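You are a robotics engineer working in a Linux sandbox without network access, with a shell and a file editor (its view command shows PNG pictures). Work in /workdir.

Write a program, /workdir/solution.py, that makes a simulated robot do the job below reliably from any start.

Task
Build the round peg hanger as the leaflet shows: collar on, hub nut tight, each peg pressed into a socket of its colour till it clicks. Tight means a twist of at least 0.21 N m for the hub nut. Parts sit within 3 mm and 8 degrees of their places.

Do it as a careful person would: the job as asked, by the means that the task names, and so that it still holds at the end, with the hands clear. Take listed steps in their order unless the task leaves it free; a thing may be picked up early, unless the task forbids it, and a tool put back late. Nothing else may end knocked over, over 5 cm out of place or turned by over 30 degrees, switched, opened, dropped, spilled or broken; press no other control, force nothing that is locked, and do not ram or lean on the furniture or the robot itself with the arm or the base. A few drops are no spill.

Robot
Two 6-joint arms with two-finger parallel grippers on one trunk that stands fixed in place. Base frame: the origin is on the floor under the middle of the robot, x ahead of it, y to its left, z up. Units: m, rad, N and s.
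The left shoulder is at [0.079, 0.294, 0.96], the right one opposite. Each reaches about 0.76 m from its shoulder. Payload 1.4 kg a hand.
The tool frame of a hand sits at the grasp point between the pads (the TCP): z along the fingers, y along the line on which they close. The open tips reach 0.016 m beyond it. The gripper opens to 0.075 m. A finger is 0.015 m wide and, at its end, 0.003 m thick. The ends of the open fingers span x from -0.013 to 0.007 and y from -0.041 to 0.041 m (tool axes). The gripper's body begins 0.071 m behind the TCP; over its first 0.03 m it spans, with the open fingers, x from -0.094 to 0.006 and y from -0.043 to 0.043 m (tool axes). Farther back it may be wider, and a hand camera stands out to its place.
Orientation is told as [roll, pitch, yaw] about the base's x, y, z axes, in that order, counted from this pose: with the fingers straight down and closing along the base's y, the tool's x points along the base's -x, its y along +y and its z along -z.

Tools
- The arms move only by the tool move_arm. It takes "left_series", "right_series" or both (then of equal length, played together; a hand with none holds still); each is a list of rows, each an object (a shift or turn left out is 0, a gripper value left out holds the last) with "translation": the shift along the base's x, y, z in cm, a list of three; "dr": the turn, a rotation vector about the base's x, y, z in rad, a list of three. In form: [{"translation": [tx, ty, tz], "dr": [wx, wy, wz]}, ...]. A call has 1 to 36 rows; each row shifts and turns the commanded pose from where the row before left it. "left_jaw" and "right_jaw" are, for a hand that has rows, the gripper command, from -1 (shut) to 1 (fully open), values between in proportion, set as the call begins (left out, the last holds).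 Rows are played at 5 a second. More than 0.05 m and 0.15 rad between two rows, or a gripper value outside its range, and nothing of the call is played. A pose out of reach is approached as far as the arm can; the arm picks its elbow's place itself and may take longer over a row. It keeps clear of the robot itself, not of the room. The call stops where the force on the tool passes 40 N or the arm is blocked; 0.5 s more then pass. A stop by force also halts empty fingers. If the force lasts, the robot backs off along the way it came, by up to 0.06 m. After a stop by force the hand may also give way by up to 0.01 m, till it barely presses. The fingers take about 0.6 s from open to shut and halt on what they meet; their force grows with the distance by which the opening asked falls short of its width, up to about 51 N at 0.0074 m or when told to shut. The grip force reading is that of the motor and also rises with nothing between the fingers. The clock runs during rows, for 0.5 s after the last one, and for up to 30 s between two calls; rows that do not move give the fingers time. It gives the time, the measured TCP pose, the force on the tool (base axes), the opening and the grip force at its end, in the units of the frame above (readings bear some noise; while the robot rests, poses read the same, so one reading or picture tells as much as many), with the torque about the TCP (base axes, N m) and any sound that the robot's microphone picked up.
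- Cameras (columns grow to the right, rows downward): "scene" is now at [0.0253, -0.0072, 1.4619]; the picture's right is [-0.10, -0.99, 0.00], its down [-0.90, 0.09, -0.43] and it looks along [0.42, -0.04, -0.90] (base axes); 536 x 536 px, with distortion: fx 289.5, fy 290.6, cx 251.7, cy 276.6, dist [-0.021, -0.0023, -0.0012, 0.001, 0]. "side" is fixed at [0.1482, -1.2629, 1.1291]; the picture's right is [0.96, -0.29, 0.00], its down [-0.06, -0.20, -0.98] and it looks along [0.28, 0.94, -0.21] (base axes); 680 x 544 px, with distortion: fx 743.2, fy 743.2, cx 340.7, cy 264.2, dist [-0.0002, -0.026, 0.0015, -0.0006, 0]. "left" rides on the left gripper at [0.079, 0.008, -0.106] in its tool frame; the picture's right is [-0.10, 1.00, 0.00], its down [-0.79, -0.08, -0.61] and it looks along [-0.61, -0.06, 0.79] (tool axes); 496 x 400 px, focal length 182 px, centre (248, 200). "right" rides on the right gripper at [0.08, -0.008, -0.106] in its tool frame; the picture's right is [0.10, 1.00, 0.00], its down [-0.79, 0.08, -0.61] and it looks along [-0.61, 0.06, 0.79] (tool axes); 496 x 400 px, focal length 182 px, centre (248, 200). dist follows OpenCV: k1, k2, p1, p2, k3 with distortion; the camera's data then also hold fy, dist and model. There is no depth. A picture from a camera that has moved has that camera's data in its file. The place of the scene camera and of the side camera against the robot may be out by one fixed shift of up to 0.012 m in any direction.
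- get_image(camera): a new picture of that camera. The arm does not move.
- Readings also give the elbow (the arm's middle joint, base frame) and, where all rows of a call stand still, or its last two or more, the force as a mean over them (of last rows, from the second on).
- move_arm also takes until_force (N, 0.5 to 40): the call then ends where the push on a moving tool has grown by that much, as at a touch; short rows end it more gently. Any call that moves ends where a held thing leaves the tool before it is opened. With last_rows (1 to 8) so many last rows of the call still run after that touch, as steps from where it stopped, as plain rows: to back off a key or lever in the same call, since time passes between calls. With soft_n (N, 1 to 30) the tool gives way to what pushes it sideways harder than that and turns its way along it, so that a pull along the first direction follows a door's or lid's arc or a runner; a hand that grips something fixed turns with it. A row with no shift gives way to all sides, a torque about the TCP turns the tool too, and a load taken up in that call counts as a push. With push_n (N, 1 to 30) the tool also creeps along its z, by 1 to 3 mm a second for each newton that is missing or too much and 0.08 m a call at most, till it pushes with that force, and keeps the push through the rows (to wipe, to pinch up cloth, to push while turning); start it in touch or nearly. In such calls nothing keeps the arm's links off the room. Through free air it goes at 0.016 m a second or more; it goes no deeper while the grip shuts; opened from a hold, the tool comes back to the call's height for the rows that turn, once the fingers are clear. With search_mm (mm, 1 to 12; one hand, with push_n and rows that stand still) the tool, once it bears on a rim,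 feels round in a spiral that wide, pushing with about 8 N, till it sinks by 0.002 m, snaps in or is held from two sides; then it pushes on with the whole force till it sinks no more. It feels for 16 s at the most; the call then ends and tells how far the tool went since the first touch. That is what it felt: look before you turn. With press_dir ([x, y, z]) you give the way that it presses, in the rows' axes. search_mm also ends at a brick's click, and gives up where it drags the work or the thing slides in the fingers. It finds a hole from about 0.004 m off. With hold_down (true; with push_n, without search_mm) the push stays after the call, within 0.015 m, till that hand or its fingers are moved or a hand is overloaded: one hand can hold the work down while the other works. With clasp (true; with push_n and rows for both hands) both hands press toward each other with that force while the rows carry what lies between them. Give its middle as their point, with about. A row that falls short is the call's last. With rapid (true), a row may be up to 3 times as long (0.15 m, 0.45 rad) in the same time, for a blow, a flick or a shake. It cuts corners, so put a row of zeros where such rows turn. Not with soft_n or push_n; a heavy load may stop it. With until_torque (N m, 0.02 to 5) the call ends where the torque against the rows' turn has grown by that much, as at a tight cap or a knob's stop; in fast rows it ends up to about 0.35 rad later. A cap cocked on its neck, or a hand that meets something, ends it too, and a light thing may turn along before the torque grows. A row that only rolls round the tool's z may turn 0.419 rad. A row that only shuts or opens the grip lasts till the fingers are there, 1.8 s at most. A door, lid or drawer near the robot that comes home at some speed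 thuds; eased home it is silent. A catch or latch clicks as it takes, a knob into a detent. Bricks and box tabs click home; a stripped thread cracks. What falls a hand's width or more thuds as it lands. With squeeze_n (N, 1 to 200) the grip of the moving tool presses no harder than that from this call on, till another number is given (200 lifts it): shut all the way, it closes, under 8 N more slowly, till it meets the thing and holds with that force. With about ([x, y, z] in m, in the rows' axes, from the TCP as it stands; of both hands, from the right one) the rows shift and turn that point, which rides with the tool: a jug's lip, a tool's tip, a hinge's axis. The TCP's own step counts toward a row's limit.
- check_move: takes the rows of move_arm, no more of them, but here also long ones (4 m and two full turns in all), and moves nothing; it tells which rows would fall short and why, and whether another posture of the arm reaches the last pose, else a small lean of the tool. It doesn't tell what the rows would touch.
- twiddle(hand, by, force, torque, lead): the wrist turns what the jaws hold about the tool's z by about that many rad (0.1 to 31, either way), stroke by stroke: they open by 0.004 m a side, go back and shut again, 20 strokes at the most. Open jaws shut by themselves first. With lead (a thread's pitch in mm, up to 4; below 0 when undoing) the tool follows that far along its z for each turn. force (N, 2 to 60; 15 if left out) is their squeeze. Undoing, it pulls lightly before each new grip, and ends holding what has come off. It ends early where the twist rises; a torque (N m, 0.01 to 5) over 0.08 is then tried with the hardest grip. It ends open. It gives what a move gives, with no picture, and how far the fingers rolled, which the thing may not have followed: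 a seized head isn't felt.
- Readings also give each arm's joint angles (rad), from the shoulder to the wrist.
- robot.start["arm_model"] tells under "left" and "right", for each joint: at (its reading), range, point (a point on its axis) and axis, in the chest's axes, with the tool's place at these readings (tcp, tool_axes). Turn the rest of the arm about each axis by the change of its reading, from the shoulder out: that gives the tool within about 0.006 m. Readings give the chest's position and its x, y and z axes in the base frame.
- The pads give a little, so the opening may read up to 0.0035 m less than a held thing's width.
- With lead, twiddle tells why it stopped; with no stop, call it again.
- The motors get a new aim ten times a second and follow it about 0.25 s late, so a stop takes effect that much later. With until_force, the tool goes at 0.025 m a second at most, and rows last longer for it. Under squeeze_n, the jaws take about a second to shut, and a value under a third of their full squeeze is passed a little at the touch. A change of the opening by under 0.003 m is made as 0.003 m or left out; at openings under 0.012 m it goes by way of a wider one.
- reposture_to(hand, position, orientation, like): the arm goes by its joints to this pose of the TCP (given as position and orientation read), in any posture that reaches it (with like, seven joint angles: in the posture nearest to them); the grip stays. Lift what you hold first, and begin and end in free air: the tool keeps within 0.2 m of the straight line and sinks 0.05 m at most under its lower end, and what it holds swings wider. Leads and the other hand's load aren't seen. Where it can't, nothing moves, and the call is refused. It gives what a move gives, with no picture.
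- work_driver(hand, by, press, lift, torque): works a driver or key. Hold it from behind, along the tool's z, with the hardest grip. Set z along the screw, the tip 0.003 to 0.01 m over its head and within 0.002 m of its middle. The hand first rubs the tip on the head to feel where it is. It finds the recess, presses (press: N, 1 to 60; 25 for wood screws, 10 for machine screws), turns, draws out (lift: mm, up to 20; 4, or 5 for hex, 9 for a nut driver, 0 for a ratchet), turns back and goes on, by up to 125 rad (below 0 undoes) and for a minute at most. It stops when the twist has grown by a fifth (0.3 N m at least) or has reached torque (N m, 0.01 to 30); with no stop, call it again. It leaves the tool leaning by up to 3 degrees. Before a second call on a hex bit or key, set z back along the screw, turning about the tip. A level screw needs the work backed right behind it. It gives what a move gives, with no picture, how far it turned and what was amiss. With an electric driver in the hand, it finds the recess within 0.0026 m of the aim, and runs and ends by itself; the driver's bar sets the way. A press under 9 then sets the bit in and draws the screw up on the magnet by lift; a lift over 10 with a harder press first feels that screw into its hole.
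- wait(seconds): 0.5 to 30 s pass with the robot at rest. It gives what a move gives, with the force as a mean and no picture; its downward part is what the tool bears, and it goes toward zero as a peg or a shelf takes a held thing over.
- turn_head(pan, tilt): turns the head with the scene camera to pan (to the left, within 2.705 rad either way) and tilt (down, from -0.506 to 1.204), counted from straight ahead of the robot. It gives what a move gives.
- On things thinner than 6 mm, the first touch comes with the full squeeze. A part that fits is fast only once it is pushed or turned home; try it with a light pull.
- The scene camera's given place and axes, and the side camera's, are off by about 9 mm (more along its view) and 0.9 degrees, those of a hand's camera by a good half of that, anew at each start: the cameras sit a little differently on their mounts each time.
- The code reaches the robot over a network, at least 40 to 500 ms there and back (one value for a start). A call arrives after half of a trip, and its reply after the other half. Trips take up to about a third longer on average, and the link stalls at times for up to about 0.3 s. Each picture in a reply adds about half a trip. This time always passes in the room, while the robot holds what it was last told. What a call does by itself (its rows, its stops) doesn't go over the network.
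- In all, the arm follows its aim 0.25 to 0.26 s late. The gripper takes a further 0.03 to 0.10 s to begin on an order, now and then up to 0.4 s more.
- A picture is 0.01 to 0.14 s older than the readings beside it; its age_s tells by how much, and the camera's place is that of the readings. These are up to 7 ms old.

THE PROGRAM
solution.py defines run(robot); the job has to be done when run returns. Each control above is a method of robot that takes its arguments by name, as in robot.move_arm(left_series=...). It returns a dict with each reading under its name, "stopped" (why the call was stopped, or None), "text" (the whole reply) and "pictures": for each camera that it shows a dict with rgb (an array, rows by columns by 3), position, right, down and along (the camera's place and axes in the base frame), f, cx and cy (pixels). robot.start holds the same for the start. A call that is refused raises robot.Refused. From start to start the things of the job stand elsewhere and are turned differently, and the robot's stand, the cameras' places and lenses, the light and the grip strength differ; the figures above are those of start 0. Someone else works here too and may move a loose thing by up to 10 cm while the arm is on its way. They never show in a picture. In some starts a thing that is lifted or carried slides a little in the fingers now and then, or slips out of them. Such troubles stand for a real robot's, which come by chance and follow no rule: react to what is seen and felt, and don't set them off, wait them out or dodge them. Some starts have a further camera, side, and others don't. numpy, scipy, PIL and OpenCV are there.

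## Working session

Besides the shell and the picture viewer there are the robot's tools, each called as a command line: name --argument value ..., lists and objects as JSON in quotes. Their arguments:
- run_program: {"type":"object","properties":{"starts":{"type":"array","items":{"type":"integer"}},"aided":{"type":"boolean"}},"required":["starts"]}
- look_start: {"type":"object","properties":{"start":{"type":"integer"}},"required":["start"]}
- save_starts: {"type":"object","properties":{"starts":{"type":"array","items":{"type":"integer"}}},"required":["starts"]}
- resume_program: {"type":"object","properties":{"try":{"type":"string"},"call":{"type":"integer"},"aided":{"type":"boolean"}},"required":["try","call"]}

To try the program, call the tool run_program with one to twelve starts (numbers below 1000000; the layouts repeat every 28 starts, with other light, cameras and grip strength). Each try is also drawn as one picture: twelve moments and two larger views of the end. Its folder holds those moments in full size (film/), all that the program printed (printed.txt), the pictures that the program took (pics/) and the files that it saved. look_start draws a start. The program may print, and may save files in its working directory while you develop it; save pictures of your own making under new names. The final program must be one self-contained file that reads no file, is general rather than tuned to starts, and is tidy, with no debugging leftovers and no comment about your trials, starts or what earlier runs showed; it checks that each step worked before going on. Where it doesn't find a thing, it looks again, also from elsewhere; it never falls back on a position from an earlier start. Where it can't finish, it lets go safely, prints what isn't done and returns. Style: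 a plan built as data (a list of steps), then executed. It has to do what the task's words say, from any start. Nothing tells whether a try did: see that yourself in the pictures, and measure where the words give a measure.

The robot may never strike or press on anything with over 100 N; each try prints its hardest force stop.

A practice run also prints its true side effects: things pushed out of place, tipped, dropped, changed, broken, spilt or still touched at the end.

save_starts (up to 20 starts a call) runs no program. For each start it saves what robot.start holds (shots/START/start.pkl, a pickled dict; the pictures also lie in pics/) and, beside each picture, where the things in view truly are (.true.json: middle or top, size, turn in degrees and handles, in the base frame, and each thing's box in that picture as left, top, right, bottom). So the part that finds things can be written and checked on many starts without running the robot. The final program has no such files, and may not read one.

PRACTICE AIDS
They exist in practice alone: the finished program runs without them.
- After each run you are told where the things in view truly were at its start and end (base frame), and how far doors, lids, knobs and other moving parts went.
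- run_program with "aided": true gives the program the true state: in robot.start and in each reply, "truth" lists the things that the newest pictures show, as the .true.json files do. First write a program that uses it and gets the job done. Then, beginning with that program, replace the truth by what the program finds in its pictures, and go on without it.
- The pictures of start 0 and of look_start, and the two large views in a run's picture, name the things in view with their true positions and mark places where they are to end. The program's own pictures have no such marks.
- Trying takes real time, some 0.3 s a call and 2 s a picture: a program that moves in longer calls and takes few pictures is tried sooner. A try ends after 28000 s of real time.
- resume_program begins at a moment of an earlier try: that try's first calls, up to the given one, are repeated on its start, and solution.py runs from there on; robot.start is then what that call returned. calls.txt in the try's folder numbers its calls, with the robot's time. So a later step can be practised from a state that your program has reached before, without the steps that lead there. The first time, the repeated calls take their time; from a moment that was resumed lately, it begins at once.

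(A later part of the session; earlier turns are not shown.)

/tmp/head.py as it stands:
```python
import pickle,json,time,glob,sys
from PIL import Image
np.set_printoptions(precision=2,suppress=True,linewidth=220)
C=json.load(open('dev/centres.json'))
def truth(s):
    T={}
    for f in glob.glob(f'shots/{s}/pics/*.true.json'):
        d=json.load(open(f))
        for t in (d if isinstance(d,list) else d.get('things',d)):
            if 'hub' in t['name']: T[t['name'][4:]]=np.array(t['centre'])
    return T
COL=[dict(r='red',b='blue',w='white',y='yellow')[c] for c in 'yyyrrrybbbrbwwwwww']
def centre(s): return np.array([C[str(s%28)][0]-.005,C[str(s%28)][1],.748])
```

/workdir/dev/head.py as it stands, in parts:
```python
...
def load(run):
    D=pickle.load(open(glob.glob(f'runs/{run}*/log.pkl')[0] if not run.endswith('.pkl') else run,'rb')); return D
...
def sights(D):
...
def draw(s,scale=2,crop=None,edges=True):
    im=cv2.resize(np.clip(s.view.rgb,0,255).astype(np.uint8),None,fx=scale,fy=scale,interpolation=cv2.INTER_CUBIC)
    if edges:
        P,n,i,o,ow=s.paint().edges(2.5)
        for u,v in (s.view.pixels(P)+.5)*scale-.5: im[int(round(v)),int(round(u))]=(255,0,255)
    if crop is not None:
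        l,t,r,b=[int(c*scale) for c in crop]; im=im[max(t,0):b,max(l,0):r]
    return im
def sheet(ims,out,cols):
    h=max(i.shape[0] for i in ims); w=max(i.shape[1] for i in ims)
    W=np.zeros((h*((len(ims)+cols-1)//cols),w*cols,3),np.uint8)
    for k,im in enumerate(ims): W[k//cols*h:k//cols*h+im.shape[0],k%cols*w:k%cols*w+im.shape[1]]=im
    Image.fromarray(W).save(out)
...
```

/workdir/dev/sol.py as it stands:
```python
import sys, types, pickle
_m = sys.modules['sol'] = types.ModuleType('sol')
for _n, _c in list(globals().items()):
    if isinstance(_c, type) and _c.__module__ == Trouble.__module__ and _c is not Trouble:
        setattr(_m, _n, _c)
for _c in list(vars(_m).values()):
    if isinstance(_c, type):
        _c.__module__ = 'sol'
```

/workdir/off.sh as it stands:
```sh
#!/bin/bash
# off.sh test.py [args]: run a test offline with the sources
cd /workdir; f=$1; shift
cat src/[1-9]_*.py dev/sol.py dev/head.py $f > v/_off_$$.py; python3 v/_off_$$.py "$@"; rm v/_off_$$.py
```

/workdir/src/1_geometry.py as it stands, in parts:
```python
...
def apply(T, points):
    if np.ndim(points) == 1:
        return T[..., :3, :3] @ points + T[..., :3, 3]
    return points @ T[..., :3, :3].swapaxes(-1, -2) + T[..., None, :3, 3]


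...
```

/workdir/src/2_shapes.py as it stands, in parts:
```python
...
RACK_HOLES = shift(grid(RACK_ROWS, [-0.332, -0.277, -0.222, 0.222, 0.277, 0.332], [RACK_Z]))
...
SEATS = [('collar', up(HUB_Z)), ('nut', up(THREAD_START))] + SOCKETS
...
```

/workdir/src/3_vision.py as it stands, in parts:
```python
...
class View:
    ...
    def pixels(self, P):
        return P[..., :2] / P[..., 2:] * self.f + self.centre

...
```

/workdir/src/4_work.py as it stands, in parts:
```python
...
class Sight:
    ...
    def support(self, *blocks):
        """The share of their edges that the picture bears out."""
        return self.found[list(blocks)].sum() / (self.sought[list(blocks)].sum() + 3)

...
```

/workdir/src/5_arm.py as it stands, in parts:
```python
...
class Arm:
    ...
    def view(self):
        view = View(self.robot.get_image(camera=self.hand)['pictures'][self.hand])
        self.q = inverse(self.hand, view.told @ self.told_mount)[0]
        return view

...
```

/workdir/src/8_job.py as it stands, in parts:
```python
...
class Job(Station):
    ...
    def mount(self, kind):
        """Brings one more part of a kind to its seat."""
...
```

```bash
cd /workdir && for r in 57 69; do echo "--- $r"; awk '/ miss /{m=$0} / (==|TROUBLE|way|seat|pressed|grip) /{print substr($0,1,120)} / press /{if(m!="")print "   " substr(m,1,50); m=""; print substr($0,1,100)}' runs/018_start$r/notes.txt | sed -n '1,400p' | grep -v " == " | sed 's/cost.*to wheel/->/; s/ hold.*//' | head -150 > v/n$r.txt; done; cat v/n57.txt | cut -c1-90
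```

```text
--- 57
--- 69
 13 19 way collar left -> 0 tilt 20
 22 30 grip width 29.2 [-1.2 -0.1 1.3 -2.6 -1.8 -0.6]
    40 46 miss [ 1.1 -1.5 1.3] [-30.5 21.5 -21.5]
 43 51 press 4.0 [-4.0, 2.8, 14.4] [ -4.3 5.9 -26.9]
 44 51 pressed [-1.4 6.6 31.6]
    58 60 miss [ 0.4 -0.3 -0.5] [ -2.6 -46.4 -7.2]
 59 63 press 4.0 [-0.5, 1.4, 5.9] [1.2 0.4 1. ]
 60 63 pressed [-0.5 -1.1 1.3]
 63 66 seat collar 0 high 0.1 support 0.62
 65 72 way nut right -> 1 tilt 0
 75 94 grip width 27.0 [-0.5 -0.2 1.2 5.7 0.9 8.9]
    93 109 miss [2.3 1.3 0.2] [-21.8 13.1 12.9]
 96 112 press 4.0 [-3.3, -2.1, 9.5] [ 2.4 0.5 -7.8]
 97 112 pressed [-3.7 0.7 7.5]
   105 118 miss [-0.3 0.4 -0.5] [-17.3 11.3 6. ]
106 120 press 4.0 [-0.9, -1.4, 6.8] [ 0.3 -1.8 1.4]
107 120 pressed [-0. 0.2 -1.2]
110 122 seat nut 1 high -0.1 support 0.84
231 347 way white right -> 19 tilt 20
238 355 grip width 16.4 [ -1.1 -0.2 -1.1 -5.3 10. -13. ]
   250 366 miss [ 0.5 -0.2 2.4] [ 4.9 -5.3 4.7]
251 368 press 12.0 snap [1.2, 0.7, 17.7] [ 1.7 0.6 -1.3]
255 371 seat white 19 high 1.1 support 0.85
255 371 way white left -> 14 tilt 25
265 386 grip width 16.4 [-1.1 -0.2 -1.3 0.4 -4. -6.2]
   282 400 miss [ 2.7 -1.9 2.5] [-22. -29.4 2.2]
285 404 press 12.0 [-1.4, 2.7, 14.6] [ 3.4 1.5 -0.8]
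286 404 pressed [-0.3 0.4 6.2]
287 406 press 18.0 snap [-3.4, 2.6, 19.2] [4.2 0. 5.3]
291 409 seat white 14 high 2.9 support 0.19
291 409 way white left -> 15 tilt 20
297 416 grip width 16.4 [-1.1 -0.3 1. 4.4 0.5 -5.1]
   315 431 miss [ 0.1 -0.2 3.5] [-7.1 20.5 -6. ]
318 435 press 12.0 [-0.2, -0.2, 13.3] [-0.6 -0.3 -0. ]
319 435 pressed [0.5 0.7 4.4]
320 436 press 18.0 snap [0.8, 0.1, 15.3] [1.7 1.1 2.7]
324 439 seat white 15 high 1.4 support 0.58
324 439 way white right -> 18 tilt 20
334 455 grip width 16.4 [ -0.2 -0.1 -1.6 -0.2 4.6 -10.7]
   352 470 miss [ 0.2 -0.4 3.5] [-23.3 -10.2 -51.3]
355 473 press 12.0 snap [1.2, -0.8, 16.6] [ 1.8 -3.9 0.2]
359 476 seat white 18 high 0.6 support 0.63
359 476 way white right -> 17 tilt 10
368 486 grip width 16.4 [-0.2 0.5 -1.2 -6.5 10.5 1.1]
   379 497 miss [ 0.5 -0.1 1. ] [ 26.6 -15.4 -5. ]
380 499 press 12.0 snap [-1.9, -1.7, 16.5] [ 0.7 1. -1.8]
384 502 seat white 17 high -1.0 support 0.84
384 502 way white left -> 16 tilt 10
394 516 grip width 16.4 [-0.1 -0.5 -2. 12.3 -1.6 7.5]
   410 530 miss [0.2 0.1 2. ] [-28.5 -14.4 -16.7]
411 532 press 12.0 snap [-0.8, -0.9, 14.0] [ 0.6 -1.5 0.6]
415 535 seat white 16 high -0.9 support 0.56
415 535 way red left -> 2 tilt 45
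423 544 grip width 12.8 [ 0.5 0.4 -0.3 0.7 6.4 -3.4]
429 552 TROUBLE the left camera does not make out the work
431 556 way red left -> 2 tilt 46
435 560 TROUBLE the left camera does not make out the work
437 564 way red left -> 2 tilt 46
441 567 TROUBLE the left camera does not make out the work
443 571 way red left cost 2.0 [30.3 -1.2 34.2] to bench None tilt 46
447 576 TROUBLE the left camera does not make out the work
449 581 way red left cost 2.8 [30.3 -1.1 34.5] to bench None tilt 46
   462 591 miss [0.1 0.4 1.6] [ -3.4 -23.7 -10.1]
463 593 press 4.0 [-1.6, 0.1, 11.6] [ 0. -0.1 -3.1]
464 593 pressed [ 0.7 -1. 5.1]
467 595 way red right -> 2 tilt 20
475 612 grip width 13.2 [-1.1 0.4 -0.6 0.9 -4.7 -1.1]
   493 627 miss [-0.5 -0.5 1.7] [-34.8 -55.3 -52.4]
496 630 press 12.0 snap [1.4, 1.3, 16.9] [ 3.1 -0.9 -1.9]
500 633 seat red 2 high -0.3 support 0.76
500 633 way red right -> 11 tilt 30
509 645 grip width 11.2 [ -3.8 -0.8 -3.3 -10.4 -9.1 -8.9]
   526 660 miss [0.2 1.5 1.1] [-11.7 0.3 29. ]
529 664 press 12.0 snap [0.4, -1.9, 17.8] [ 1.4 2. -0. ]
533 667 seat red 11 high -1.9 support 0.85
533 667 way red left -> 5 tilt 20
543 684 grip width 13.0 [ 0.2 -0.2 -3.1 -2.8 6.1 -4.9]
   561 698 miss [ 0.4 -0. 3.6] [ 3.2 -13.5 53.5]
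564 701 press 12.0 [-3.8, 3.2, 17.1] [ 1. 1.7 -5.6]
565 701 pressed [ 1. -0.8 8.7]
   572 706 miss [ 0.2 -0.2 2.3] [-13.3 -14.5 -9. ]
573 708 press 12.0 [-2.6, -0.2, 17.8] [-1.4 3.6 -7.2]
574 708 pressed [ 3.2 -2.4 10.5]
   588 717 miss [-0.6 -0. 0.1] [ -4.7 -25.4 -3.1]
589 719 press 12.0 [2.5, -1.2, 17.7] [-1.5 3.2 -6.7]
590 719 pressed [ 4.4 -0.1 10.1]
   600 726 miss [ 0.5 -0.2 -0.8] [ 1.4 -39.4 -0.7]
601 728 press 12.0 [-0.5, -0.3, 14.3] [ 1.6 2.1 -0.8]
602 728 pressed [ 0.6 -0.2 3.6]
603 729 press 18.0 snap [0.5, -1.4, 12.5] [2.3 0.2 3.3]
607 732 seat red 5 high -0.1 support 0.79
607 732 way red left -> 8 tilt 15
614 740 grip width 13.0 [-0.8 -0.1 -1.3 4.6 -1.2 -7.6]
   632 756 miss [ 1.4 -1.2 2.7] [-6.4 -4.2 -9.6]
635 760 press 12.0 [-2.4, 3.7, 14.1] [-4.9 3.8 -5.4]
636 760 pressed [ 2.5 -3.8 10. ]
   645 765 miss [-0. -0.5 -1.5] [-9.4 -7.7 -9.9]
646 767 press 12.0 [2.7, -3.2, 16.9] [-3.4 3. -5.8]
647 767 pressed [ 1.8 -1.7 9.9]
   658 774 miss [-0.1 -0.6 -0.4] [-12.1 -15.7 6.7]
659 776 press 12.0 snap [-0.1, 0.2, 12.8] [-0.2 1.4 3.3]
663 779 seat red 8 high -0.2 support 0.67
663 779 way yellow right -> 3 tilt 20
671 794 grip width 13.2 [ -1.6 0.3 -0.8 -15. -5.2 -1. ]
   689 810 miss [0.3 0.1 4. ] [ 4.2 36.5 -37.6]
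692 814 press 12.0 snap [1.1, 0.2, 16.4] [-0.1 1.7 0.6]
696 817 seat yellow 3 high 0.1 support 0.88
696 817 way yellow right -> 12 tilt 20
705 828 grip width 13.6 [-0.8 0.1 -2.4 -6.6 7.1 -9.4]
   720 841 miss [-0.3 0. 2.4] [ 15.4 8.4 -14.4]
721 843 press 12.0 [-0.2, 0.3, 21.4] [ 2.7 -1.9 -8.3]
722 843 pressed [-1.6 3.2 9.6]
   733 850 miss [-0. 0. 1.6] [ 16.7 -23.1 11.6]
734 852 press 12.0 snap [-0.5, 0.7, 14.5] [ 0.3 -0.5 1.7]
738 855 seat yellow 12 high 0.1 support 0.70
738 855 way yellow right -> 6 tilt 10
747 865 grip width 13.2 [-0. -0.1 -2.1 -6.7 5.2 0.4]
   765 881 miss [ 1.1 -0.7 0.6] [-19.3 -9.8 -5.5]
768 884 press 12.0 [-2.9, -3.8, 19.8] [ 2.6 -1.2 -11.6]
769 884 pressed [-1.1 0.4 13.2]
   783 894 miss [-1.6 -1.7 -1.5] [-3.4 -1.7 4.7]
786 898 press 12.0 [1.4, 0.0, 22.0] [ -0.8 -1.8 -14.1]
787 898 pressed [ 1.2 1.8 15.4]
   801 907 miss [ 0.8 -0.2 0.2] [-12. -15.6 -20.2]
804 911 press 12.0 snap [0.3, 0.4, 20.0] [ 2.5 -0.4 -4.4]
808 914 seat yellow 6 high 1.8 support 0.78
808 914 way yellow right -> 9 tilt 5
817 925 grip width 13.0 [ 1.7 0.3 2.5 -2.6 25.5 1.8]
   835 940 miss [ 0.5 0.3 -1.3] [ 8.6 5.9 12.8]
836 942 press 12.0 [-0.4, 0.8, 21.5] [ 1.5 -0.5 -4.4]
837 942 pressed [-0.6 0.9 5.2]
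838 944 press 18.0 [1.0, 1.2, 25.4] [ 4.8 2.2 -1.7]
839 944 pressed [-1.7 1. 4.6]
840 945 press 24.0 [-3.0, -2.0, 27.2] [ 4.4 1.2 -1.3]
841 945 pressed [-2.9 0.8 2.1]
852 952 TROUBLE the right camera does not make out the work
854 956 way yellow right -> 9 tilt 15
856 958 TROUBLE the right camera does not make out the work
858 961 way yellow right -> 9 tilt 15
860 962 TROUBLE the right camera does not make out the work
862 965 way yellow right cost 3.0 [ 2. 1.5 48.8] to bench None tilt 15
864 969 TROUBLE the right camera does not make out the work
866 972 way yellow right cost 3.0 [ 2. 1.5 48.8] to bench None tilt 15
868 973 TROUBLE the right camera does not make out the work
870 976 way yellow right cost 3.0 [ 2. 1.5 48.8] to bench None tilt 15
872 978 TROUBLE the right camera does not make out the work
```

```bash
cd /workdir && cat v/n69.txt | cut -c1-90 | grep -v "miss \[" | head -90; grep -n "reply" runs/018_start69/notes.txt | grep -v snap | cut -c1-200 | head -20; grep -n "reply" runs/018_start57/notes.txt | grep -v snap | cut -c1-200 | head
```

```text
 13 17 way collar right -> 0 tilt 5
 23 36 grip width 28.6 [ 1.1 1.4 0.6 -7.2 6. -37.4]
 36 51 press 4.0 [4.1, 2.3, 17.3] [ 0.5 -0.3 -25.8]
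 37 51 pressed [-2.3 -0.4 29.3]
 40 53 seat collar 0 high 30.2 support 0.08
 44 60 way nut right -> 1 tilt 0
 50 67 grip width 26.7 [ 1.4 -0.4 1.4 -2.3 3.2 0.4]
 63 80 press 4.0 [-2.6, -1.1, 4.4] [-0.5 -1. 2. ]
 64 80 pressed [-0. 1. -0.6]
 67 82 seat nut 1 high -0.6 support 0.00
169 281 way white right -> 19 tilt 40
175 292 grip width 16.2 [-1.4 0.8 0.5 0.2 -3.6 0.7]
190 305 press 12.0 [1.7, 0.8, 11.5] [2.9 0.6 2.6]
191 305 pressed [ 1.1 -0.1 0.2]
192 307 press 18.0 [0.6, -1.5, 14.3] [ 4.8 -2.3 5.3]
193 307 pressed [ 0.3 -0.1 1.6]
194 309 press 24.0 [5.4, 2.3, 14.7] [ 8.9 -1.2 8.4]
195 309 pressed [0.3 0. 1.6]
196 311 press 30.0 [4.7, 1.2, 16.9] [10.6 -1.8 9.7]
197 311 pressed [-0.1 -0.2 1.3]
200 315 seat white 19 high 1.4 support 0.78
200 315 way white right -> 14 tilt 20
206 323 grip width 15.9 [-1. 0.8 0.2 5.8 -6.1 -5.3]
216 333 press 12.0 snap [-1.5, 1.1, 14.7] [ 1.1 -0.3 2.3]
220 336 seat white 14 high 1.0 support 0.71
220 336 way white right -> 18 tilt 20
227 344 grip width 16.1 [ -0.6 0.2 -0.4 -4.8 2.9 -13.9]
243 358 press 12.0 [1.0, 0.9, 12.4] [1.2 0.6 1.9]
244 358 pressed [-0.3 0.8 1.8]
245 359 press 18.0 [-3.4, -1.6, 15.0] [ 2.4 -1.3 3.6]
246 359 pressed [-0.9 0.7 0.6]
247 361 press 24.0 [0.5, 0.5, 16.5] [2.7 1.2 4.3]
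248 361 pressed [-0.6 0.6 0.5]
249 362 press 30.0 snap [0.3, -0.1, 20.0] [ 5. -0.4 8.3]
253 365 seat white 18 high 3.1 support 0.77
253 365 way white left -> 15 tilt 30
261 378 grip width 16.1 [-0.7 -0.8 -1. 6.3 2.4 -3.6]
282 395 press 24.0 snap [-1.9, 1.6, 24.3] [ 7.4 -3.2 13.5]
286 398 seat white 15 high -3.8 support 0.62
286 398 way white left -> 16 tilt 25
293 407 grip width 16.2 [ -1.2 0.2 -1.2 -6.8 -3.9 -28.9]
314 425 press 18.0 [-1.1, 1.3, 21.9] [ 6.9 -0.8 -4.4]
315 425 pressed [-4.4 -3.3 12. ]
324 432 press 18.0 snap [1.3, -2.1, 21.4] [ 8.1 -2. 4.4]
328 435 seat white 16 high 0.8 support 0.69
328 435 way white right -> 17 tilt 20
336 450 grip width 15.9 [-1.2 -0. 0.1 1.3 -5.2 13.6]
352 463 press 12.0 snap [0.8, -0.5, 15.7] [ 2.8 -1.4 0.6]
356 466 seat white 17 high 0.2 support 0.79
356 466 way red right -> 2 tilt 40
363 474 grip width 12.7 [-1.3 0.4 -0.9 -1.1 -0.1 -8.8]
376 487 press 12.0 [1.2, -0.5, 12.8] [ 4.5 -2.4 1.3]
377 487 pressed [0.6 0.2 5.2]
378 489 press 18.0 snap [0.8, -0.2, 17.9] [ 5.3 -2. 7.6]
382 492 seat red 2 high 0.5 support 0.81
382 492 way red right -> 11 tilt 25
389 501 grip width 13.2 [-1.1 1.4 -2.7 -4.1 -1.3 -2.1]
410 519 press 12.0 [-0.9, 0.0, 19.2] [-2.4 -1.1 -6.1]
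411 519 pressed [4.5 1.3 9.7]
426 529 press 12.0 snap [1.0, -0.3, 13.6] [ 2.3 -1.9 2.2]
430 532 seat red 11 high -0.4 support 0.72
430 532 way red left -> 5 tilt 20
438 544 grip width 13.0 [-1.4 -0. -0.1 9.1 0.8 -3.1]
459 562 press 12.0 [-3.0, 3.1, 17.9] [ 5.2 1.7 -4.1]
460 562 pressed [-1.7 -1.9 8. ]
466 567 press 12.0 [0.0, -0.2, 16.5] [ 4.5 -0.6 -3.9]
467 567 pressed [-0.3 1.1 8.2]
478 575 press 12.0 [-1.6, 1.7, 17.9] [ 5.2 -0.8 -3. ]
479 575 pressed [0.3 1.2 7.7]
480 577 press 18.0 [-1.9, 1.4, 21.2] [ 5.7 -2.7 -1.1]
481 577 pressed [-0.3 1.3 5.6]
482 578 press 24.0 [-3.1, 1.9, 28.8] [14.1 -4.9 11.2]
483 578 pressed [-3.3 -0. 3.8]
485 580 TROUBLE the left camera does not make out the work
487 585 way red left -> 5 tilt 41
495 592 press 12.0 [-2.5, 2.4, 16.8] [ 3.6 1.1 -4. ]
496 592 pressed [ 1.1 -0.2 8.1]
502 598 press 12.0 [-1.8, -0.8, 19.6] [ 4.7 1.5 -2.1]
503 598 pressed [-1.8 -0.9 4.8]
504 599 press 18.0 [-3.5, 1.7, 23.0] [11.7 -2.3 4.8]
505 599 pressed [-4.6 -0.5 3.4]
507 601 TROUBLE the left camera does not make out the work
509 605 way red left -> 5 tilt 41
516 612 press 12.0 [-3.6, 2.9, 17.9] [ 4.1 -0.4 -3.6]
517 612 pressed [-0.3 1.2 7.8]
518 613 press 18.0 [0.1, -3.8, 12.1] [ 51.3 -17.4 45.4]
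519 613 pressed [-45.9 18.4 -42.7]
535 625 press 12.0 [-0.1, 0.3, 5.7] [ 43.1 -27.6 42.6]
536 625 pressed [-40.4 30.4 -42. ]
548 635 press 12.0 [-0.4, 0.5, 5.3] [ 42.2 -26.4 42.7]
```

```bash
cd /workdir && sed -n '/^47[89] /,/^48[0-7] .*TROUBLE/p' runs/018_start69/notes.txt | cut -c1-170; sed -n '/^42[4-9] /p' runs/018_start57/notes.txt | cut -c1-170; cat > v/s1.py <<'EOF'
D=load('018_start69'); S=sights(D)
ims=[draw(s,2,(150,110,350,330)) for n in (477,479,483,485) for s in [s for s in S if s.number==n][:1]]
D=load('018_start57'); S=sights(D)
ims2=[draw(s,1) for n in (429,852) for s in [s for s in S if s.number==n][:1]]
print(len(ims))
sheet(ims,'v/a.png',4); sheet(ims2,'v/b.png',2)
EOF
./off.sh v/s1.py
```

```text
478 575 press 12.0 [-1.6, 1.7, 17.9] [ 5.2 -0.8 -3. ]
479 575 look 0 [471 589 24] [548 955 58] jump [4.5 1.2 4.1] wheel [-13.2 -6.1 -16.1] [ 0.3 -0.2 0.4 -2.5 1.3 -1.2]
479 575 pressed [0.3 1.2 7.7]
480 577 press 18.0 [-1.9, 1.4, 21.2] [ 5.7 -2.7 -1.1]
481 577 look 0 [464 586 21] [541 943 61] jump [ 4.8 -1.1 5.8] wheel [-13.1 -6.1 -15.7] [-0.2 -0. -1.5 -2.3 2.6 0.2]
481 577 pressed [-0.3 1.3 5.6]
482 578 press 24.0 [-3.1, 1.9, 28.8] [14.1 -4.9 11.2]
483 578 look 0 [71 77 23] [463 970 55] jump [ -3.5 -10.5 5.4] wheel [-13. -15.9 17.5] [ 0.5 -0.3 1. -9. 0.9 -3.3]
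483 578 look 1 [409 606 21] [ 482 1012 62] jump [ 8.4 -3.7 13.5] wheel [-13.1 -6.1 -16.5] [ 0.5 -0.1 0.9 -1. 0.9 1.5]
483 578 pressed [-3.3 -0. 3.8]
485 580 look 0 [491 387 30] [ 562 1006 61] jump [-0.5 -0.1 -1.9] wheel [-13.4 -5.2 -7.1] [ 0.5 -0.1 0.8 2.7 2.2 0.5]
485 580 look 1 [483 377 29] [ 560 1001 59] jump [-0.4 -0.1 -1.9] wheel [-13.3 -5.2 -6.9] [ 0.3 -0.1 0.5 1. 3.2 -2.3]
485 580 look 2 [483 377 29] [ 560 1001 59] jump [-0.4 -0.1 -1.9] wheel [-13.3 -5.2 -6.9] [ 0.3 -0.1 0.5 1. 3.2 -2.3]
485 580 TROUBLE the left camera does not make out the work
424 544 look 0 [834 59 45] [998 106 57] jump [ 0.9 1.9 -0.1] wheel [ -4.3 -1.5 -55.6] [ 0.8 -1. 0.4 -9.9 5.6 -15.8]
427 550 look 0 [132 32 82] [132 33 97] jump [ 4.2 4.5 -7.7] wheel [ -4.2 -1.1 -50.5] [ 1.5 -1.3 0.3 -15.2 5.5 -29.6]
429 552 look 0 [107 355 86] [129 770 94] jump [0.2 1.2 0.3] wheel [ -4.3 -1.1 -46.8] [-0.3 -0. -0.2 -6.2 -9.7 8.6]
429 552 look 1 [108 367 81] [128 775 90] jump [0.3 1.2 0.3] wheel [ -4.3 -1.1 -46.6] [-0.5 0.1 -0.1 -2.3 -5.4 11.5]
429 552 look 2 [108 367 81] [128 775 90] jump [0.3 1.2 0.3] wheel [ -4.3 -1.1 -46.6] [-0.5 0.1 -0.1 -2.3 -5.4 11.5]
429 552 TROUBLE the left camera does not make out the work
4
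```

View /workdir/v/a.png

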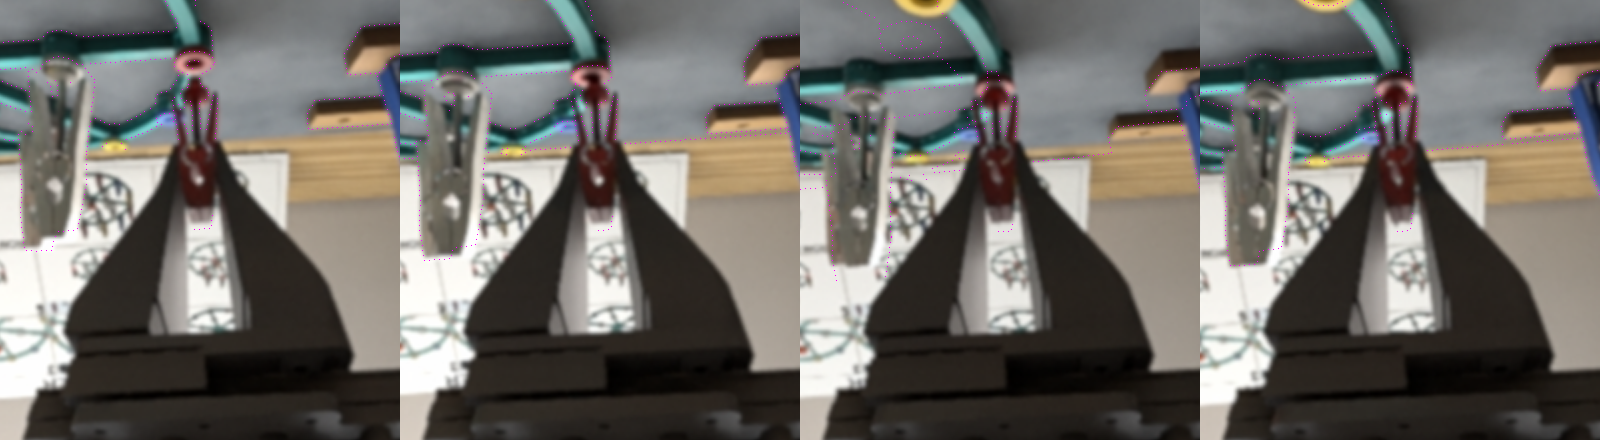

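View /workdir/v/b.png

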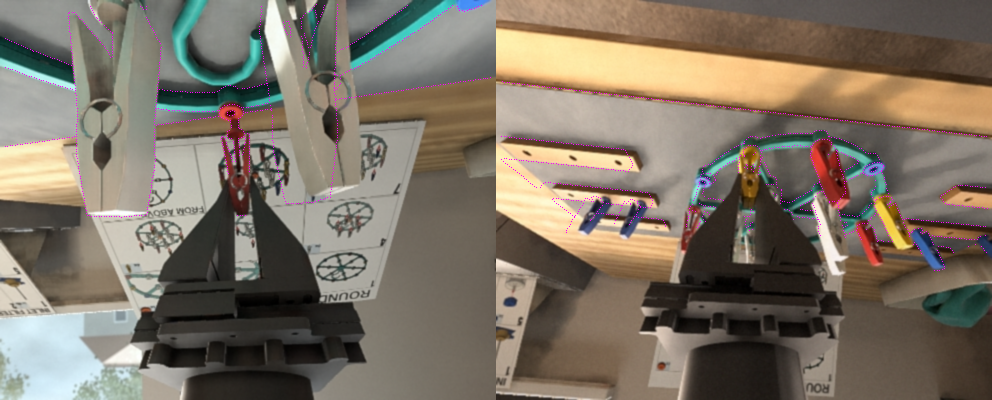

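```bash
cd /workdir && cat > v/s2.py <<'EOF'
for run,calls in (('018_start69',(200,253,290,330,356,430,483,485)),('018_start57',(291,429,600,841))):
    D=load(run); T=D['truth']; ks=sorted(T)
    seen={}
    for k in ks:
        if k>calls[-1]-3: break
        for t in T[k]: seen[t['name']]=(k,t)
    print(run, len(ks)); 
    if run.endswith('69'): print(list(seen.values())[3])
    for n,(k,t) in seen.items():
        print('  ',n,k,np.array(t['centre'])*1000,np.array(t['size'])*1000,{a:b for a,b in t.items() if a not in('name','centre','size','box','boxes')})
EOF
./off.sh v/s2.py | cut -c1-200
```

```text
018_start69 738
(482, {'name': 'large hanger peg', 'centre': [0.428, -0.088, 0.797], 'size': [0.025, 0.015, 0.085], 'yaw': -97.0, 'tilt': 0, 'foot_top_z': [0.754, 0.839]})
   hub collar 482 [ 402. -184.  762.] [30. 30. 16.] {'yaw': 42.0, 'tilt': 151, 'foot_top_z': [0.746, 0.778]}
   hub nut 482 [ 427. -156.  784.] [28. 28. 16.] {'yaw': -154.0, 'tilt': 0, 'foot_top_z': [0.776, 0.792]}
   hanger peg 482 [ 445. -372.  785.] [20. 13. 70.] {'yaw': -90.0, 'tilt': 0, 'foot_top_z': [0.75, 0.82]}
   large hanger peg 482 [428. -88. 797.] [25. 15. 85.] {'yaw': -97.0, 'tilt': 0, 'foot_top_z': [0.754, 0.839]}
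018_start57 872
   hub collar 838 [ 385. -100.  768.] [30. 30. 16.] {'yaw': -73.0, 'tilt': 0, 'foot_top_z': [0.76, 0.776]}
   hub nut 838 [ 385. -100.  784.] [28. 28. 16.] {'yaw': -126.0, 'tilt': 0, 'foot_top_z': [0.776, 0.792]}
   hanger peg 838 [ 395. -322.  785.] [20. 13. 70.] {'yaw': -90.0, 'tilt': 0, 'foot_top_z': [0.75, 0.82]}
   large hanger peg 838 [446. -69. 797.] [25. 15. 85.] {'yaw': -97.0, 'tilt': 0, 'foot_top_z': [0.754, 0.839]}
```

```bash
cd /workdir && cat > v/s2.py <<'EOF'
for run,calls in (('018_start69',(197,200,245,247,249,253,476,479,481,483,485,503,505,517,519)),('018_start57',(286,291,319,429,565,574,590,602,837,839,841))):
    D=load(run); T=D['truth']
    print(run); old=set()
    for k in calls:
        new=[(t['name'][0],*[round(c*1000) for c in t['centre']],t['yaw'],t['tilt'],round(t['foot_top_z'][0]*1000)) for t in T[k] if 'peg' in t['name'] and abs(t['foot_top_z'][0]-.75)>.0015]
        print(k,[n for n in new if n not in old]); old|=set(new)
EOF
./off.sh v/s2.py | cut -c1-330
```

```text
018_start69
197 [('l', 486, -193, 797, -90.0, 1, 754)]
200 [('l', 485, -193, 797, -90.0, 1, 754)]
245 [('l', 485, -193, 797, -90.0, 0, 754)]
247 []
249 []
253 []
476 [('h', 424, -284, 789, -94.0, 1, 754), ('h', 419, -28, 803, -89.0, 20, 767), ('h', 554, -158, 789, -93.0, 1, 754), ('l', 484, -191, 797, -92.0, 2, 755), ('l', 428, -88, 797, -97.0, 0, 754)]
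479 [('h', 419, -27, 796, -89.0, 22, 761)]
481 [('h', 419, -27, 796, -89.0, 21, 761)]
483 [('h', 415, -28, 792, -90.0, 25, 757), ('l', 484, -191, 797, -92.0, 1, 755)]
485 [('h', 424, -282, 789, -94.0, 1, 754), ('h', 413, -27, 797, -89.0, 23, 762), ('h', 553, -155, 792, -93.0, 1, 757), ('l', 483, -189, 799, -91.0, 2, 756), ('l', 425, -87, 800, -96.0, 1, 757)]
503 [('h', 423, -268, 789, -93.0, 1, 754), ('h', 411, -13, 794, -88.0, 25, 759), ('h', 551, -141, 789, -93.0, 1, 754), ('l', 482, -174, 797, -91.0, 2, 754), ('l', 424, -72, 797, -96.0, 1, 754)]
505 [('h', 409, -13, 791, -88.0, 28, 757)]
517 [('h', 423, -266, 789, -93.0, 1, 754), ('h', 411, -9, 795, -88.0, 29, 761), ('h', 551, -139, 789, -93.0, 1, 754), ('l', 482, -172, 797, -91.0, 2, 754), ('l', 424, -70, 797, -96.0, 1, 754)]
519 [('h', 423, -267, 789, -94.0, 1, 754), ('h', 383, 4, 755, -90.0, 91, 747), ('h', 552, -139, 789, -93.0, 1, 754), ('l', 482, -172, 797, -91.0, 1, 754)]
018_start57
286 [('l', 446, -76, 801, -96.0, 1, 758)]
291 [('l', 445, -69, 797, -97.0, 1, 754)]
319 [('l', 390, -33, 799, -96.0, 2, 756), ('l', 446, -69, 797, -97.0, 1, 754)]
429 [('h', 510, -105, 806, -90.0, 0, 771), ('l', 389, -33, 797, -96.0, 1, 754), ('l', 446, -70, 797, -97.0, 1, 754)]
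565 [('h', 512, -107, 789, -92.0, 2, 754), ('h', 379, -228, 789, -92.0, 1, 754), ('h', 393, 26, 797, -92.0, 2, 762), ('l', 389, -33, 797, -96.0, 0, 754), ('l', 446, -70, 797, -97.0, 0, 754)]
574 [('h', 513, -107, 789, -92.0, 2, 754), ('h', 395, 24, 799, -92.0, 1, 764)]
590 [('h', 513, -107, 789, -92.0, 1, 754), ('h', 396, 26, 799, -92.0, 1, 764)]
602 [('h', 392, 26, 793, -92.0, 1, 758)]
837 [('h', 513, -107, 789, -92.0, 0, 754), ('h', 444, -214, 789, -93.0, 0, 754), ('h', 379, -228, 789, -92.0, 0, 754), ('h', 499, -42, 789, -88.0, 0, 754), ('h', 258, -94, 789, -93.0, 0, 754), ('h', 328, 14, 789, -92.0, 2, 754), ('h', 392, 28, 789, -93.0, 0, 754), ('h', 266, -158, 792, -91.0, 9, 757), ('l', 389, -32, 797, -96.0,
839 []
841 [('h', 266, -158, 792, -91.0, 9, 756)]
```

```bash
cd /workdir && awk '$1>=438 && $1<=459' runs/018_start69/notes.txt | grep -v nudge | sed 's/wheel \[[^]]*\]//' | cut -c1-150; awk '$1>=817 && $1<=835' runs/018_start57/notes.txt | grep -v nudge | sed 's/wheel \[[^]]*\]//' | cut -c1-150;  cat > v/s2.py <<'EOF'
for run,calls in (('018_start69',range(438,460,2)),('018_start57',range(817,836,2))):
    D=load(run); T=D['truth']
    for k in calls:
        print(k,[(*[round(c*1000) for c in t['centre']],t['yaw'],t['tilt']) for t in T[k] if 'peg' in t['name'] and t['foot_top_z'][0]>.758],end='; ')
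    print()
EOF
./off.sh v/s2.py
```

```text
438 544 grip width 13.0 [-1.4 -0. -0.1 9.1 0.8 -3.1]
439 544 look 0 [524 209 26] [558 337 51] jump [0. 0.3 0. ]  [ 0.3 -0.4 0.1 -6. 3. -6.8]
442 548 look 0 [612 736 34] [ 643 1097 53] jump [-2.3 -0.4 -1.5]  [ 1.1 -0.5 -0. -7.7 -14.2 -3.8]
444 550 look 0 [599 675 29] [ 652 1007 50] jump [-1. -1. 0.4]  [ 0.3 -0.3 1.1 19.8 18.1 -12.9]
444 550 slide 0.5471698113207547 0.631578947368421 [ 1. -0.1 -1. 23.5 122.5 -12.9]
444 550 miss [ 1.1 2.9 -7.1] [-16.1 -18.2 11. ]
447 552 look 0 [629 606 23] [672 968 49] jump [ 0. -0.3 -0.8]  [ 1.2 0.3 2.7 -5. 22.2 -2.7]
447 552 slide 0.4423076923076923 0.41379310344827586 [ -1. -0.2 1.1 -14.5 317.6 -9.4]
447 552 miss [-2.7 0.7 -0. ] [ 0.9 -47.5 -23.8]
450 554 look 0 [580 674 20] [ 637 1013 49] jump [0.3 0.2 0.1]  [ 0.5 0.2 1.5 11.1 10.8 -1.8]
450 554 slide 0.38461538461538464 0.32142857142857145 [ -3.8 -0.8 0.9 -10.7 259.3 -7.9]
450 554 miss [-0.9 -1.3 -1.2] [-21.9 -71.3 58.4]
453 556 look 0 [559 658 23] [626 971 46] jump [-0. 0.8 -0.5]  [ -1. -0. -2.7 -5.9 -19.1 -3.2]
453 556 slide 0.46938775510204084 0.5441176470588235 [ -7.8 -0.3 -3.3 -11.9 481.2 -18.2]
453 556 miss [-0.6 -0.6 3.2] [32.9 -4.9 44.7]
456 557 look 0 [574 661 24] [641 980 47] jump [ 0.2 0.3 -0.2]  [-0. -0.1 -0.5 -8.9 -2.7 -3.7]
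456 557 slide 0.48 0.6491228070175439 [ -2.9 -0.4 -2.5 -5.3 341.1 -20.4]
456 557 miss [ 5.9 -0.6 4.6] [ 34.1 -342.8 67.7]
459 562 press 12.0 [-3.0, 3.1, 17.9] [ 5.2 1.7 -4.1]
817 925 grip width 13.0 [ 1.7 0.3 2.5 -2.6 25.5 1.8]
818 925 look 0 [607 207 14] [626 268 34] jump [-0.1 -1.1 -0.3]  [ 0.3 1.5 0.2 21.1 1.7 1.4]
821 930 look 0 [754 496 19] [910 654 30] jump [-0.5 -4.7 -0.4]  [ 1.1 1. 0.4 12.2 -5.3 0.4]
823 932 look 0 [447 422 17] [608 584 24] jump [ 3. 2. -1.4]  [ 0.2 0.1 0.2 7.6 5.2 -1.5]
823 932 miss [ 1.5 1. -4.1] [ -4.9 -14.4 8. ]
826 934 look 0 [442 399 14] [584 541 21] jump [ 0.3 -0.5 -0.5]  [-0.1 0.5 -0.3 15.7 -7.3 -2.5]
826 934 miss [ 2.1 -0.6 2.2] [-16.9 -10.7 3.2]
829 936 look 0 [439 396 17] [592 560 24] jump [-0.2 0.9 0.3]  [ 0.2 -0.1 0.2 3.7 1.3 -7.3]
829 936 miss [-0.7 -0.8 2.6] [-17.6 -1.2 0.6]
832 938 look 0 [443 390 10] [629 512 18] jump [ 0. -3.1 1.1]  [-0.1 0.1 -0.1 8. -2.8 -2. ]
832 938 slide 0.47619047619047616 0.7272727272727273 [ -1.3 0.2 0.3 3.5 150.4 -10.2]
832 938 miss [ 4. -0.2 0.9] [ -17. -156.3 -50.1]
835 940 look 0 [373 463 20] [641 607 29] jump [0.3 0.1 0.2]  [ 1.3 -0.2 1. -5.3 1.7 -3.5]
835 940 miss [ 0.5 0.3 -1.3] [ 8.6 5.9 12.8]
438 []; 440 [(364, 182, 802, -91.0, 1)]; 442 [(426, -30, 900, -92.0, 0)]; 444 [(428, -31, 809, -92.0, 1)]; 446 [(431, -29, 800, -89.0, 1)]; 448 [(428, -28, 799, -94.0, 2)]; 450 [(429, -27, 799, -94.0, 2)]; 452 [(428, -26, 797, -93.0, 3)]; 454 [(427, -26, 798, -92.0, 3)]; 456 [(427, -26, 798, -93.0, 3)]; 458 [(421, -26, 802, -90.0, 21)]; 
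817 []; 819 [(393, -432, 805, -90.0, 2)]; 821 [(269, -161, 900, -93.0, 1)]; 823 [(269, -160, 808, -93.0, 1)]; 825 [(269, -159, 803, -93.0, 1)]; 827 [(270, -159, 802, -91.0, 1)]; 829 [(271, -159, 802, -92.0, 0)]; 831 [(270, -159, 802, -89.0, 0)]; 833 [(266, -158, 804, -91.0, 9)]; 835 [(266, -159, 803, -92.0, 9)]; 
```

```bash
cd /workdir && cat > v/s1.py <<'EOF'
ims=[];top=[]
for run,ns in (('018_start69',(442,444,209)),('018_start57',(821,823,340,427))):
    D=load(run); S=sights(D)
    for n in ns:
        s=[s for s in S if s.number>=n][0]
        u,v=s.view.pixels(apply(s.arm.mount@s.poses[2],s.parts[0].shape.middle))
        c=(u-22,v-42,u+22,v+48)
        top.append(draw(s,5,c,False)[:450,:220]); ims.append(draw(s,5,c)[:450,:220])
sheet(top+ims,'v/a.png',7)
EOF
./off.sh v/s1.py
```

```text
(no output)
```

View /workdir/v/a.png

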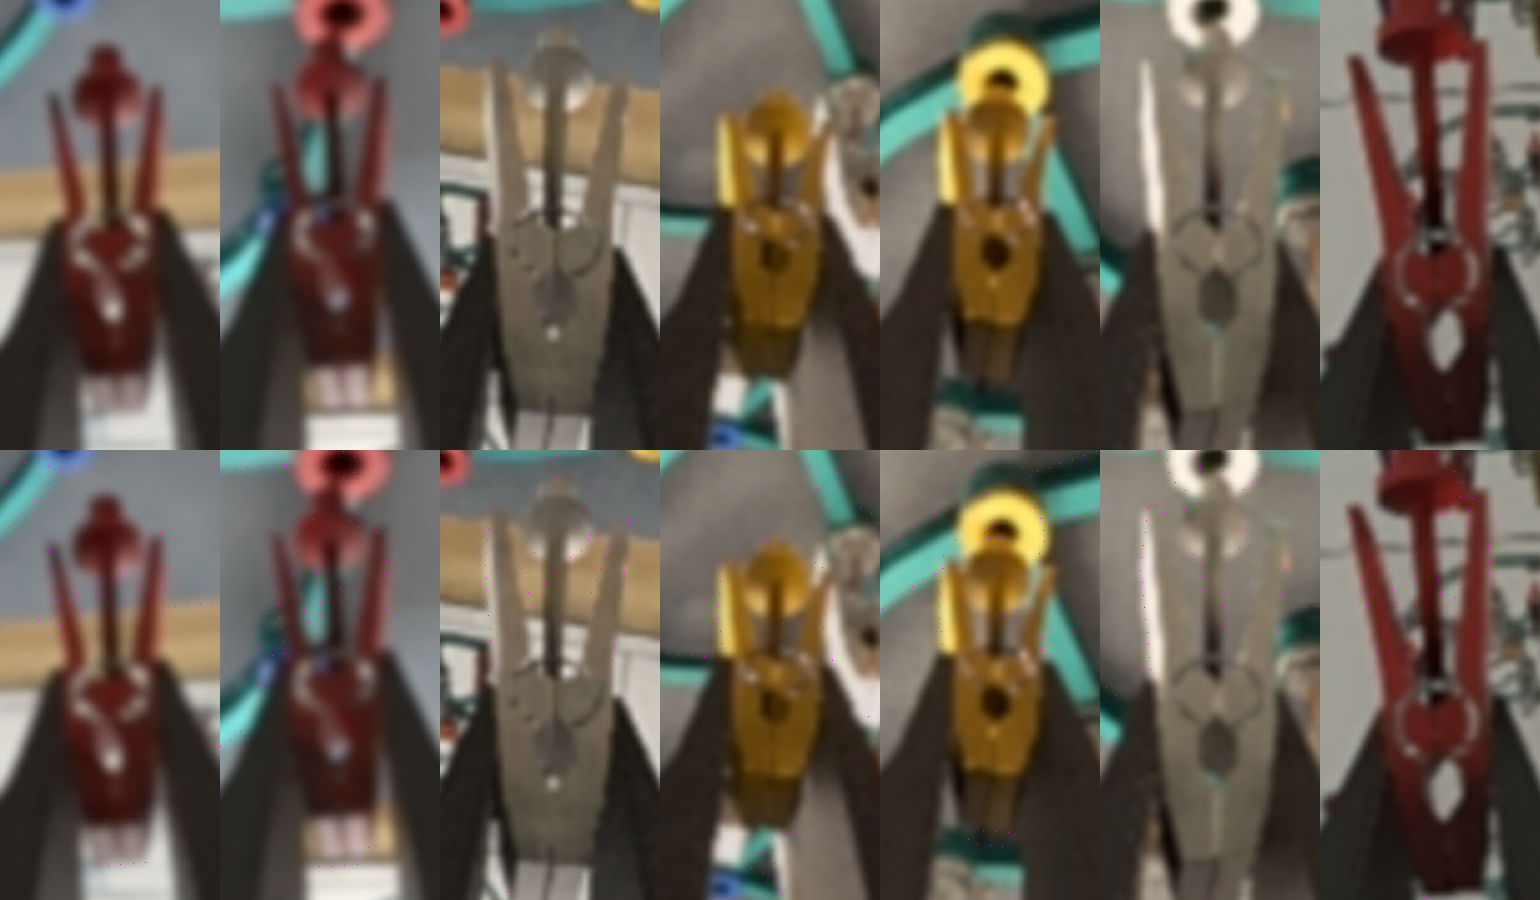

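```bash
cd /workdir && cat > v/s3.py <<'EOF'
import re
for run in ('018_start57','018_start69'):
    D=load(run); S={s.number:s for s in sights(D)}
    ref=None
    for l in D['lines']:
        n=int(l.split()[0])
        if ' grip width' in l and n+1 in S and S[n+1].parts and isinstance(S[n+1].parts[0].shape,Peg):
            s=S[n+1]; T=inv(s.poses[0])@s.arm.mount@s.poses[2]
            h=RACK_HOLES[np.argmin(norm(RACK_HOLES[:,:3,3]-T[:3,3],axis=1))]
            ref=s.poses[0]@h; model=s.arm.mount@s.parts[0].pose; fit0=s.arm.mount@s.poses[2]; sg=T[0,0]
        if ' press ' in l and 'snap' in l and n+1 in S and ref is not None:
            s=S[n+1]; W=s.poses[0]@s.poses[1]
            k=np.argmin([norm((W@p)[:3,3]-ref[:3,3]) for _,p in SEATS]); seat=inv(W@SEATS[k][1])
            f=lambda T:(seat@T)[:3,3]*1000
            print(n,s.parts[0].kind[0],s.arm.hand[0],k,'rack',f(ref),'model',f(model),'fit0',f(fit0),'fit1',f(s.arm.mount@s.poses[2]),'sup %.2f'%s.support(1)); ref=None
EOF
./off.sh v/s3.py
```

```text
251 w r 19 rack [ 0.34 -0.9   0.4 ] model [-0.11  0.14 -0.28] fit0 [ 1.51 -0.77  0.38] fit1 [-0.82 -0.79  1.72] sup 0.85
287 w l 14 rack [0.17 0.01 0.36] model [-0.44  0.76 -0.55] fit0 [ 1.1  -0.45  0.31] fit1 [0.81 0.42 0.82] sup 0.76
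320 w l 15 rack [ 0.21 -0.82  0.55] model [0.81 2.07 1.12] fit0 [ 0.89 -0.48  0.45] fit1 [2.26 0.53 2.62] sup 0.76
355 w r 18 rack [-0.08 -0.02  0.61] model [-0.31 -0.08 -0.35] fit0 [ 0.61 -0.47  0.4 ] fit1 [-0.96  2.49  0.6 ] sup 0.80
380 w r 17 rack [-0.29  0.68  0.44] model [-1.21 -1.   -0.91] fit0 [0.34 0.19 0.15] fit1 [-0.24  0.06  3.04] sup 0.73
411 w l 16 rack [-0.48  0.19  1.24] model [-0.75  1.39  0.91] fit0 [-0.17  0.1   1.53] fit1 [-2.71 -0.4   0.86] sup 0.68
496 r r 2 rack [-0.86 -0.72  0.88] model [-1.56 -0.82 -0.25] fit0 [-0.36 -0.11  0.82] fit1 [-1.93 -0.39  3.32] sup 0.65
529 r r 11 rack [ 1.19 -0.1   0.61] model [ 0.43 -1.07  0.24] fit0 [ 0.39 -1.32  0.72] fit1 [ 0.34 -1.53  1.41] sup 0.76
603 r l 5 rack [-0.01  0.79  0.34] model [-0.35  0.44  5.61] fit0 [-1.23  0.1   2.09] fit1 [ 0.74 -0.31 -0.04] sup 0.64
659 r l 8 rack [-0.2  -0.5   0.06] model [-0.11  1.11  0.05] fit0 [-0.52 -0.23  0.04] fit1 [-0.25 -0.33 -0.  ] sup 0.67
692 y r 3 rack [0.23 0.63 0.7 ] model [ 0.15 -0.28  0.08] fit0 [0.17 0.26 0.19] fit1 [1.36 0.04 1.33] sup 0.62
734 y r 12 rack [0.17 0.25 0.1 ] model [-0.4  -0.82 -0.25] fit0 [-0.12  0.03  0.08] fit1 [ 1.19  0.45 -0.63] sup 0.66
804 y r 6 rack [ 0.02 -0.67  0.31] model [-1.72 -0.15  0.99] fit0 [-0.97  0.1   1.52] fit1 [-1.7   0.07  5.64] sup 0.70
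216 w r 14 rack [-0.02  0.13  0.69] model [-0.11 -0.29  0.75] fit0 [ 0.77 -0.19  1.08] fit1 [ 0.55 -0.21  1.3 ] sup 0.75
249 w r 18 rack [ 0.33 -0.72  0.78] model [ 0.39 -0.68  0.49] fit0 [ 1.39 -0.84  0.85] fit1 [-1.76  0.7  -2.91] sup 0.78
282 w l 15 rack [-0.09 -0.09  0.3 ] model [ 0.01  0.95 -0.19] fit0 [-0.21  0.36  0.33] fit1 [ 1.51 -0.72 -4.17] sup 0.67
324 w l 16 rack [ 0.02 -1.09  0.14] model [ 0.22 -0.52 -0.2 ] fit0 [ 0.48 -0.43 -0.19] fit1 [-0.83  0.11  2.17] sup 0.64
352 w r 17 rack [-0.32  0.01  0.19] model [-0.3  -0.49  0.38] fit0 [-3.59 -0.21 -3.51] fit1 [-0.26 -0.08  1.09] sup 0.68
378 r r 2 rack [ 0.18 -0.15  0.24] model [-0.04 -0.15  0.83] fit0 [-0.04 -0.21 -0.75] fit1 [1.04 0.14 0.84] sup 0.72
426 r r 11 rack [-0.27  0.63  0.38] model [-0.97 -0.97  0.55] fit0 [-0.35  0.2   0.9 ] fit1 [-0.21  0.3  -0.38] sup 0.59
```

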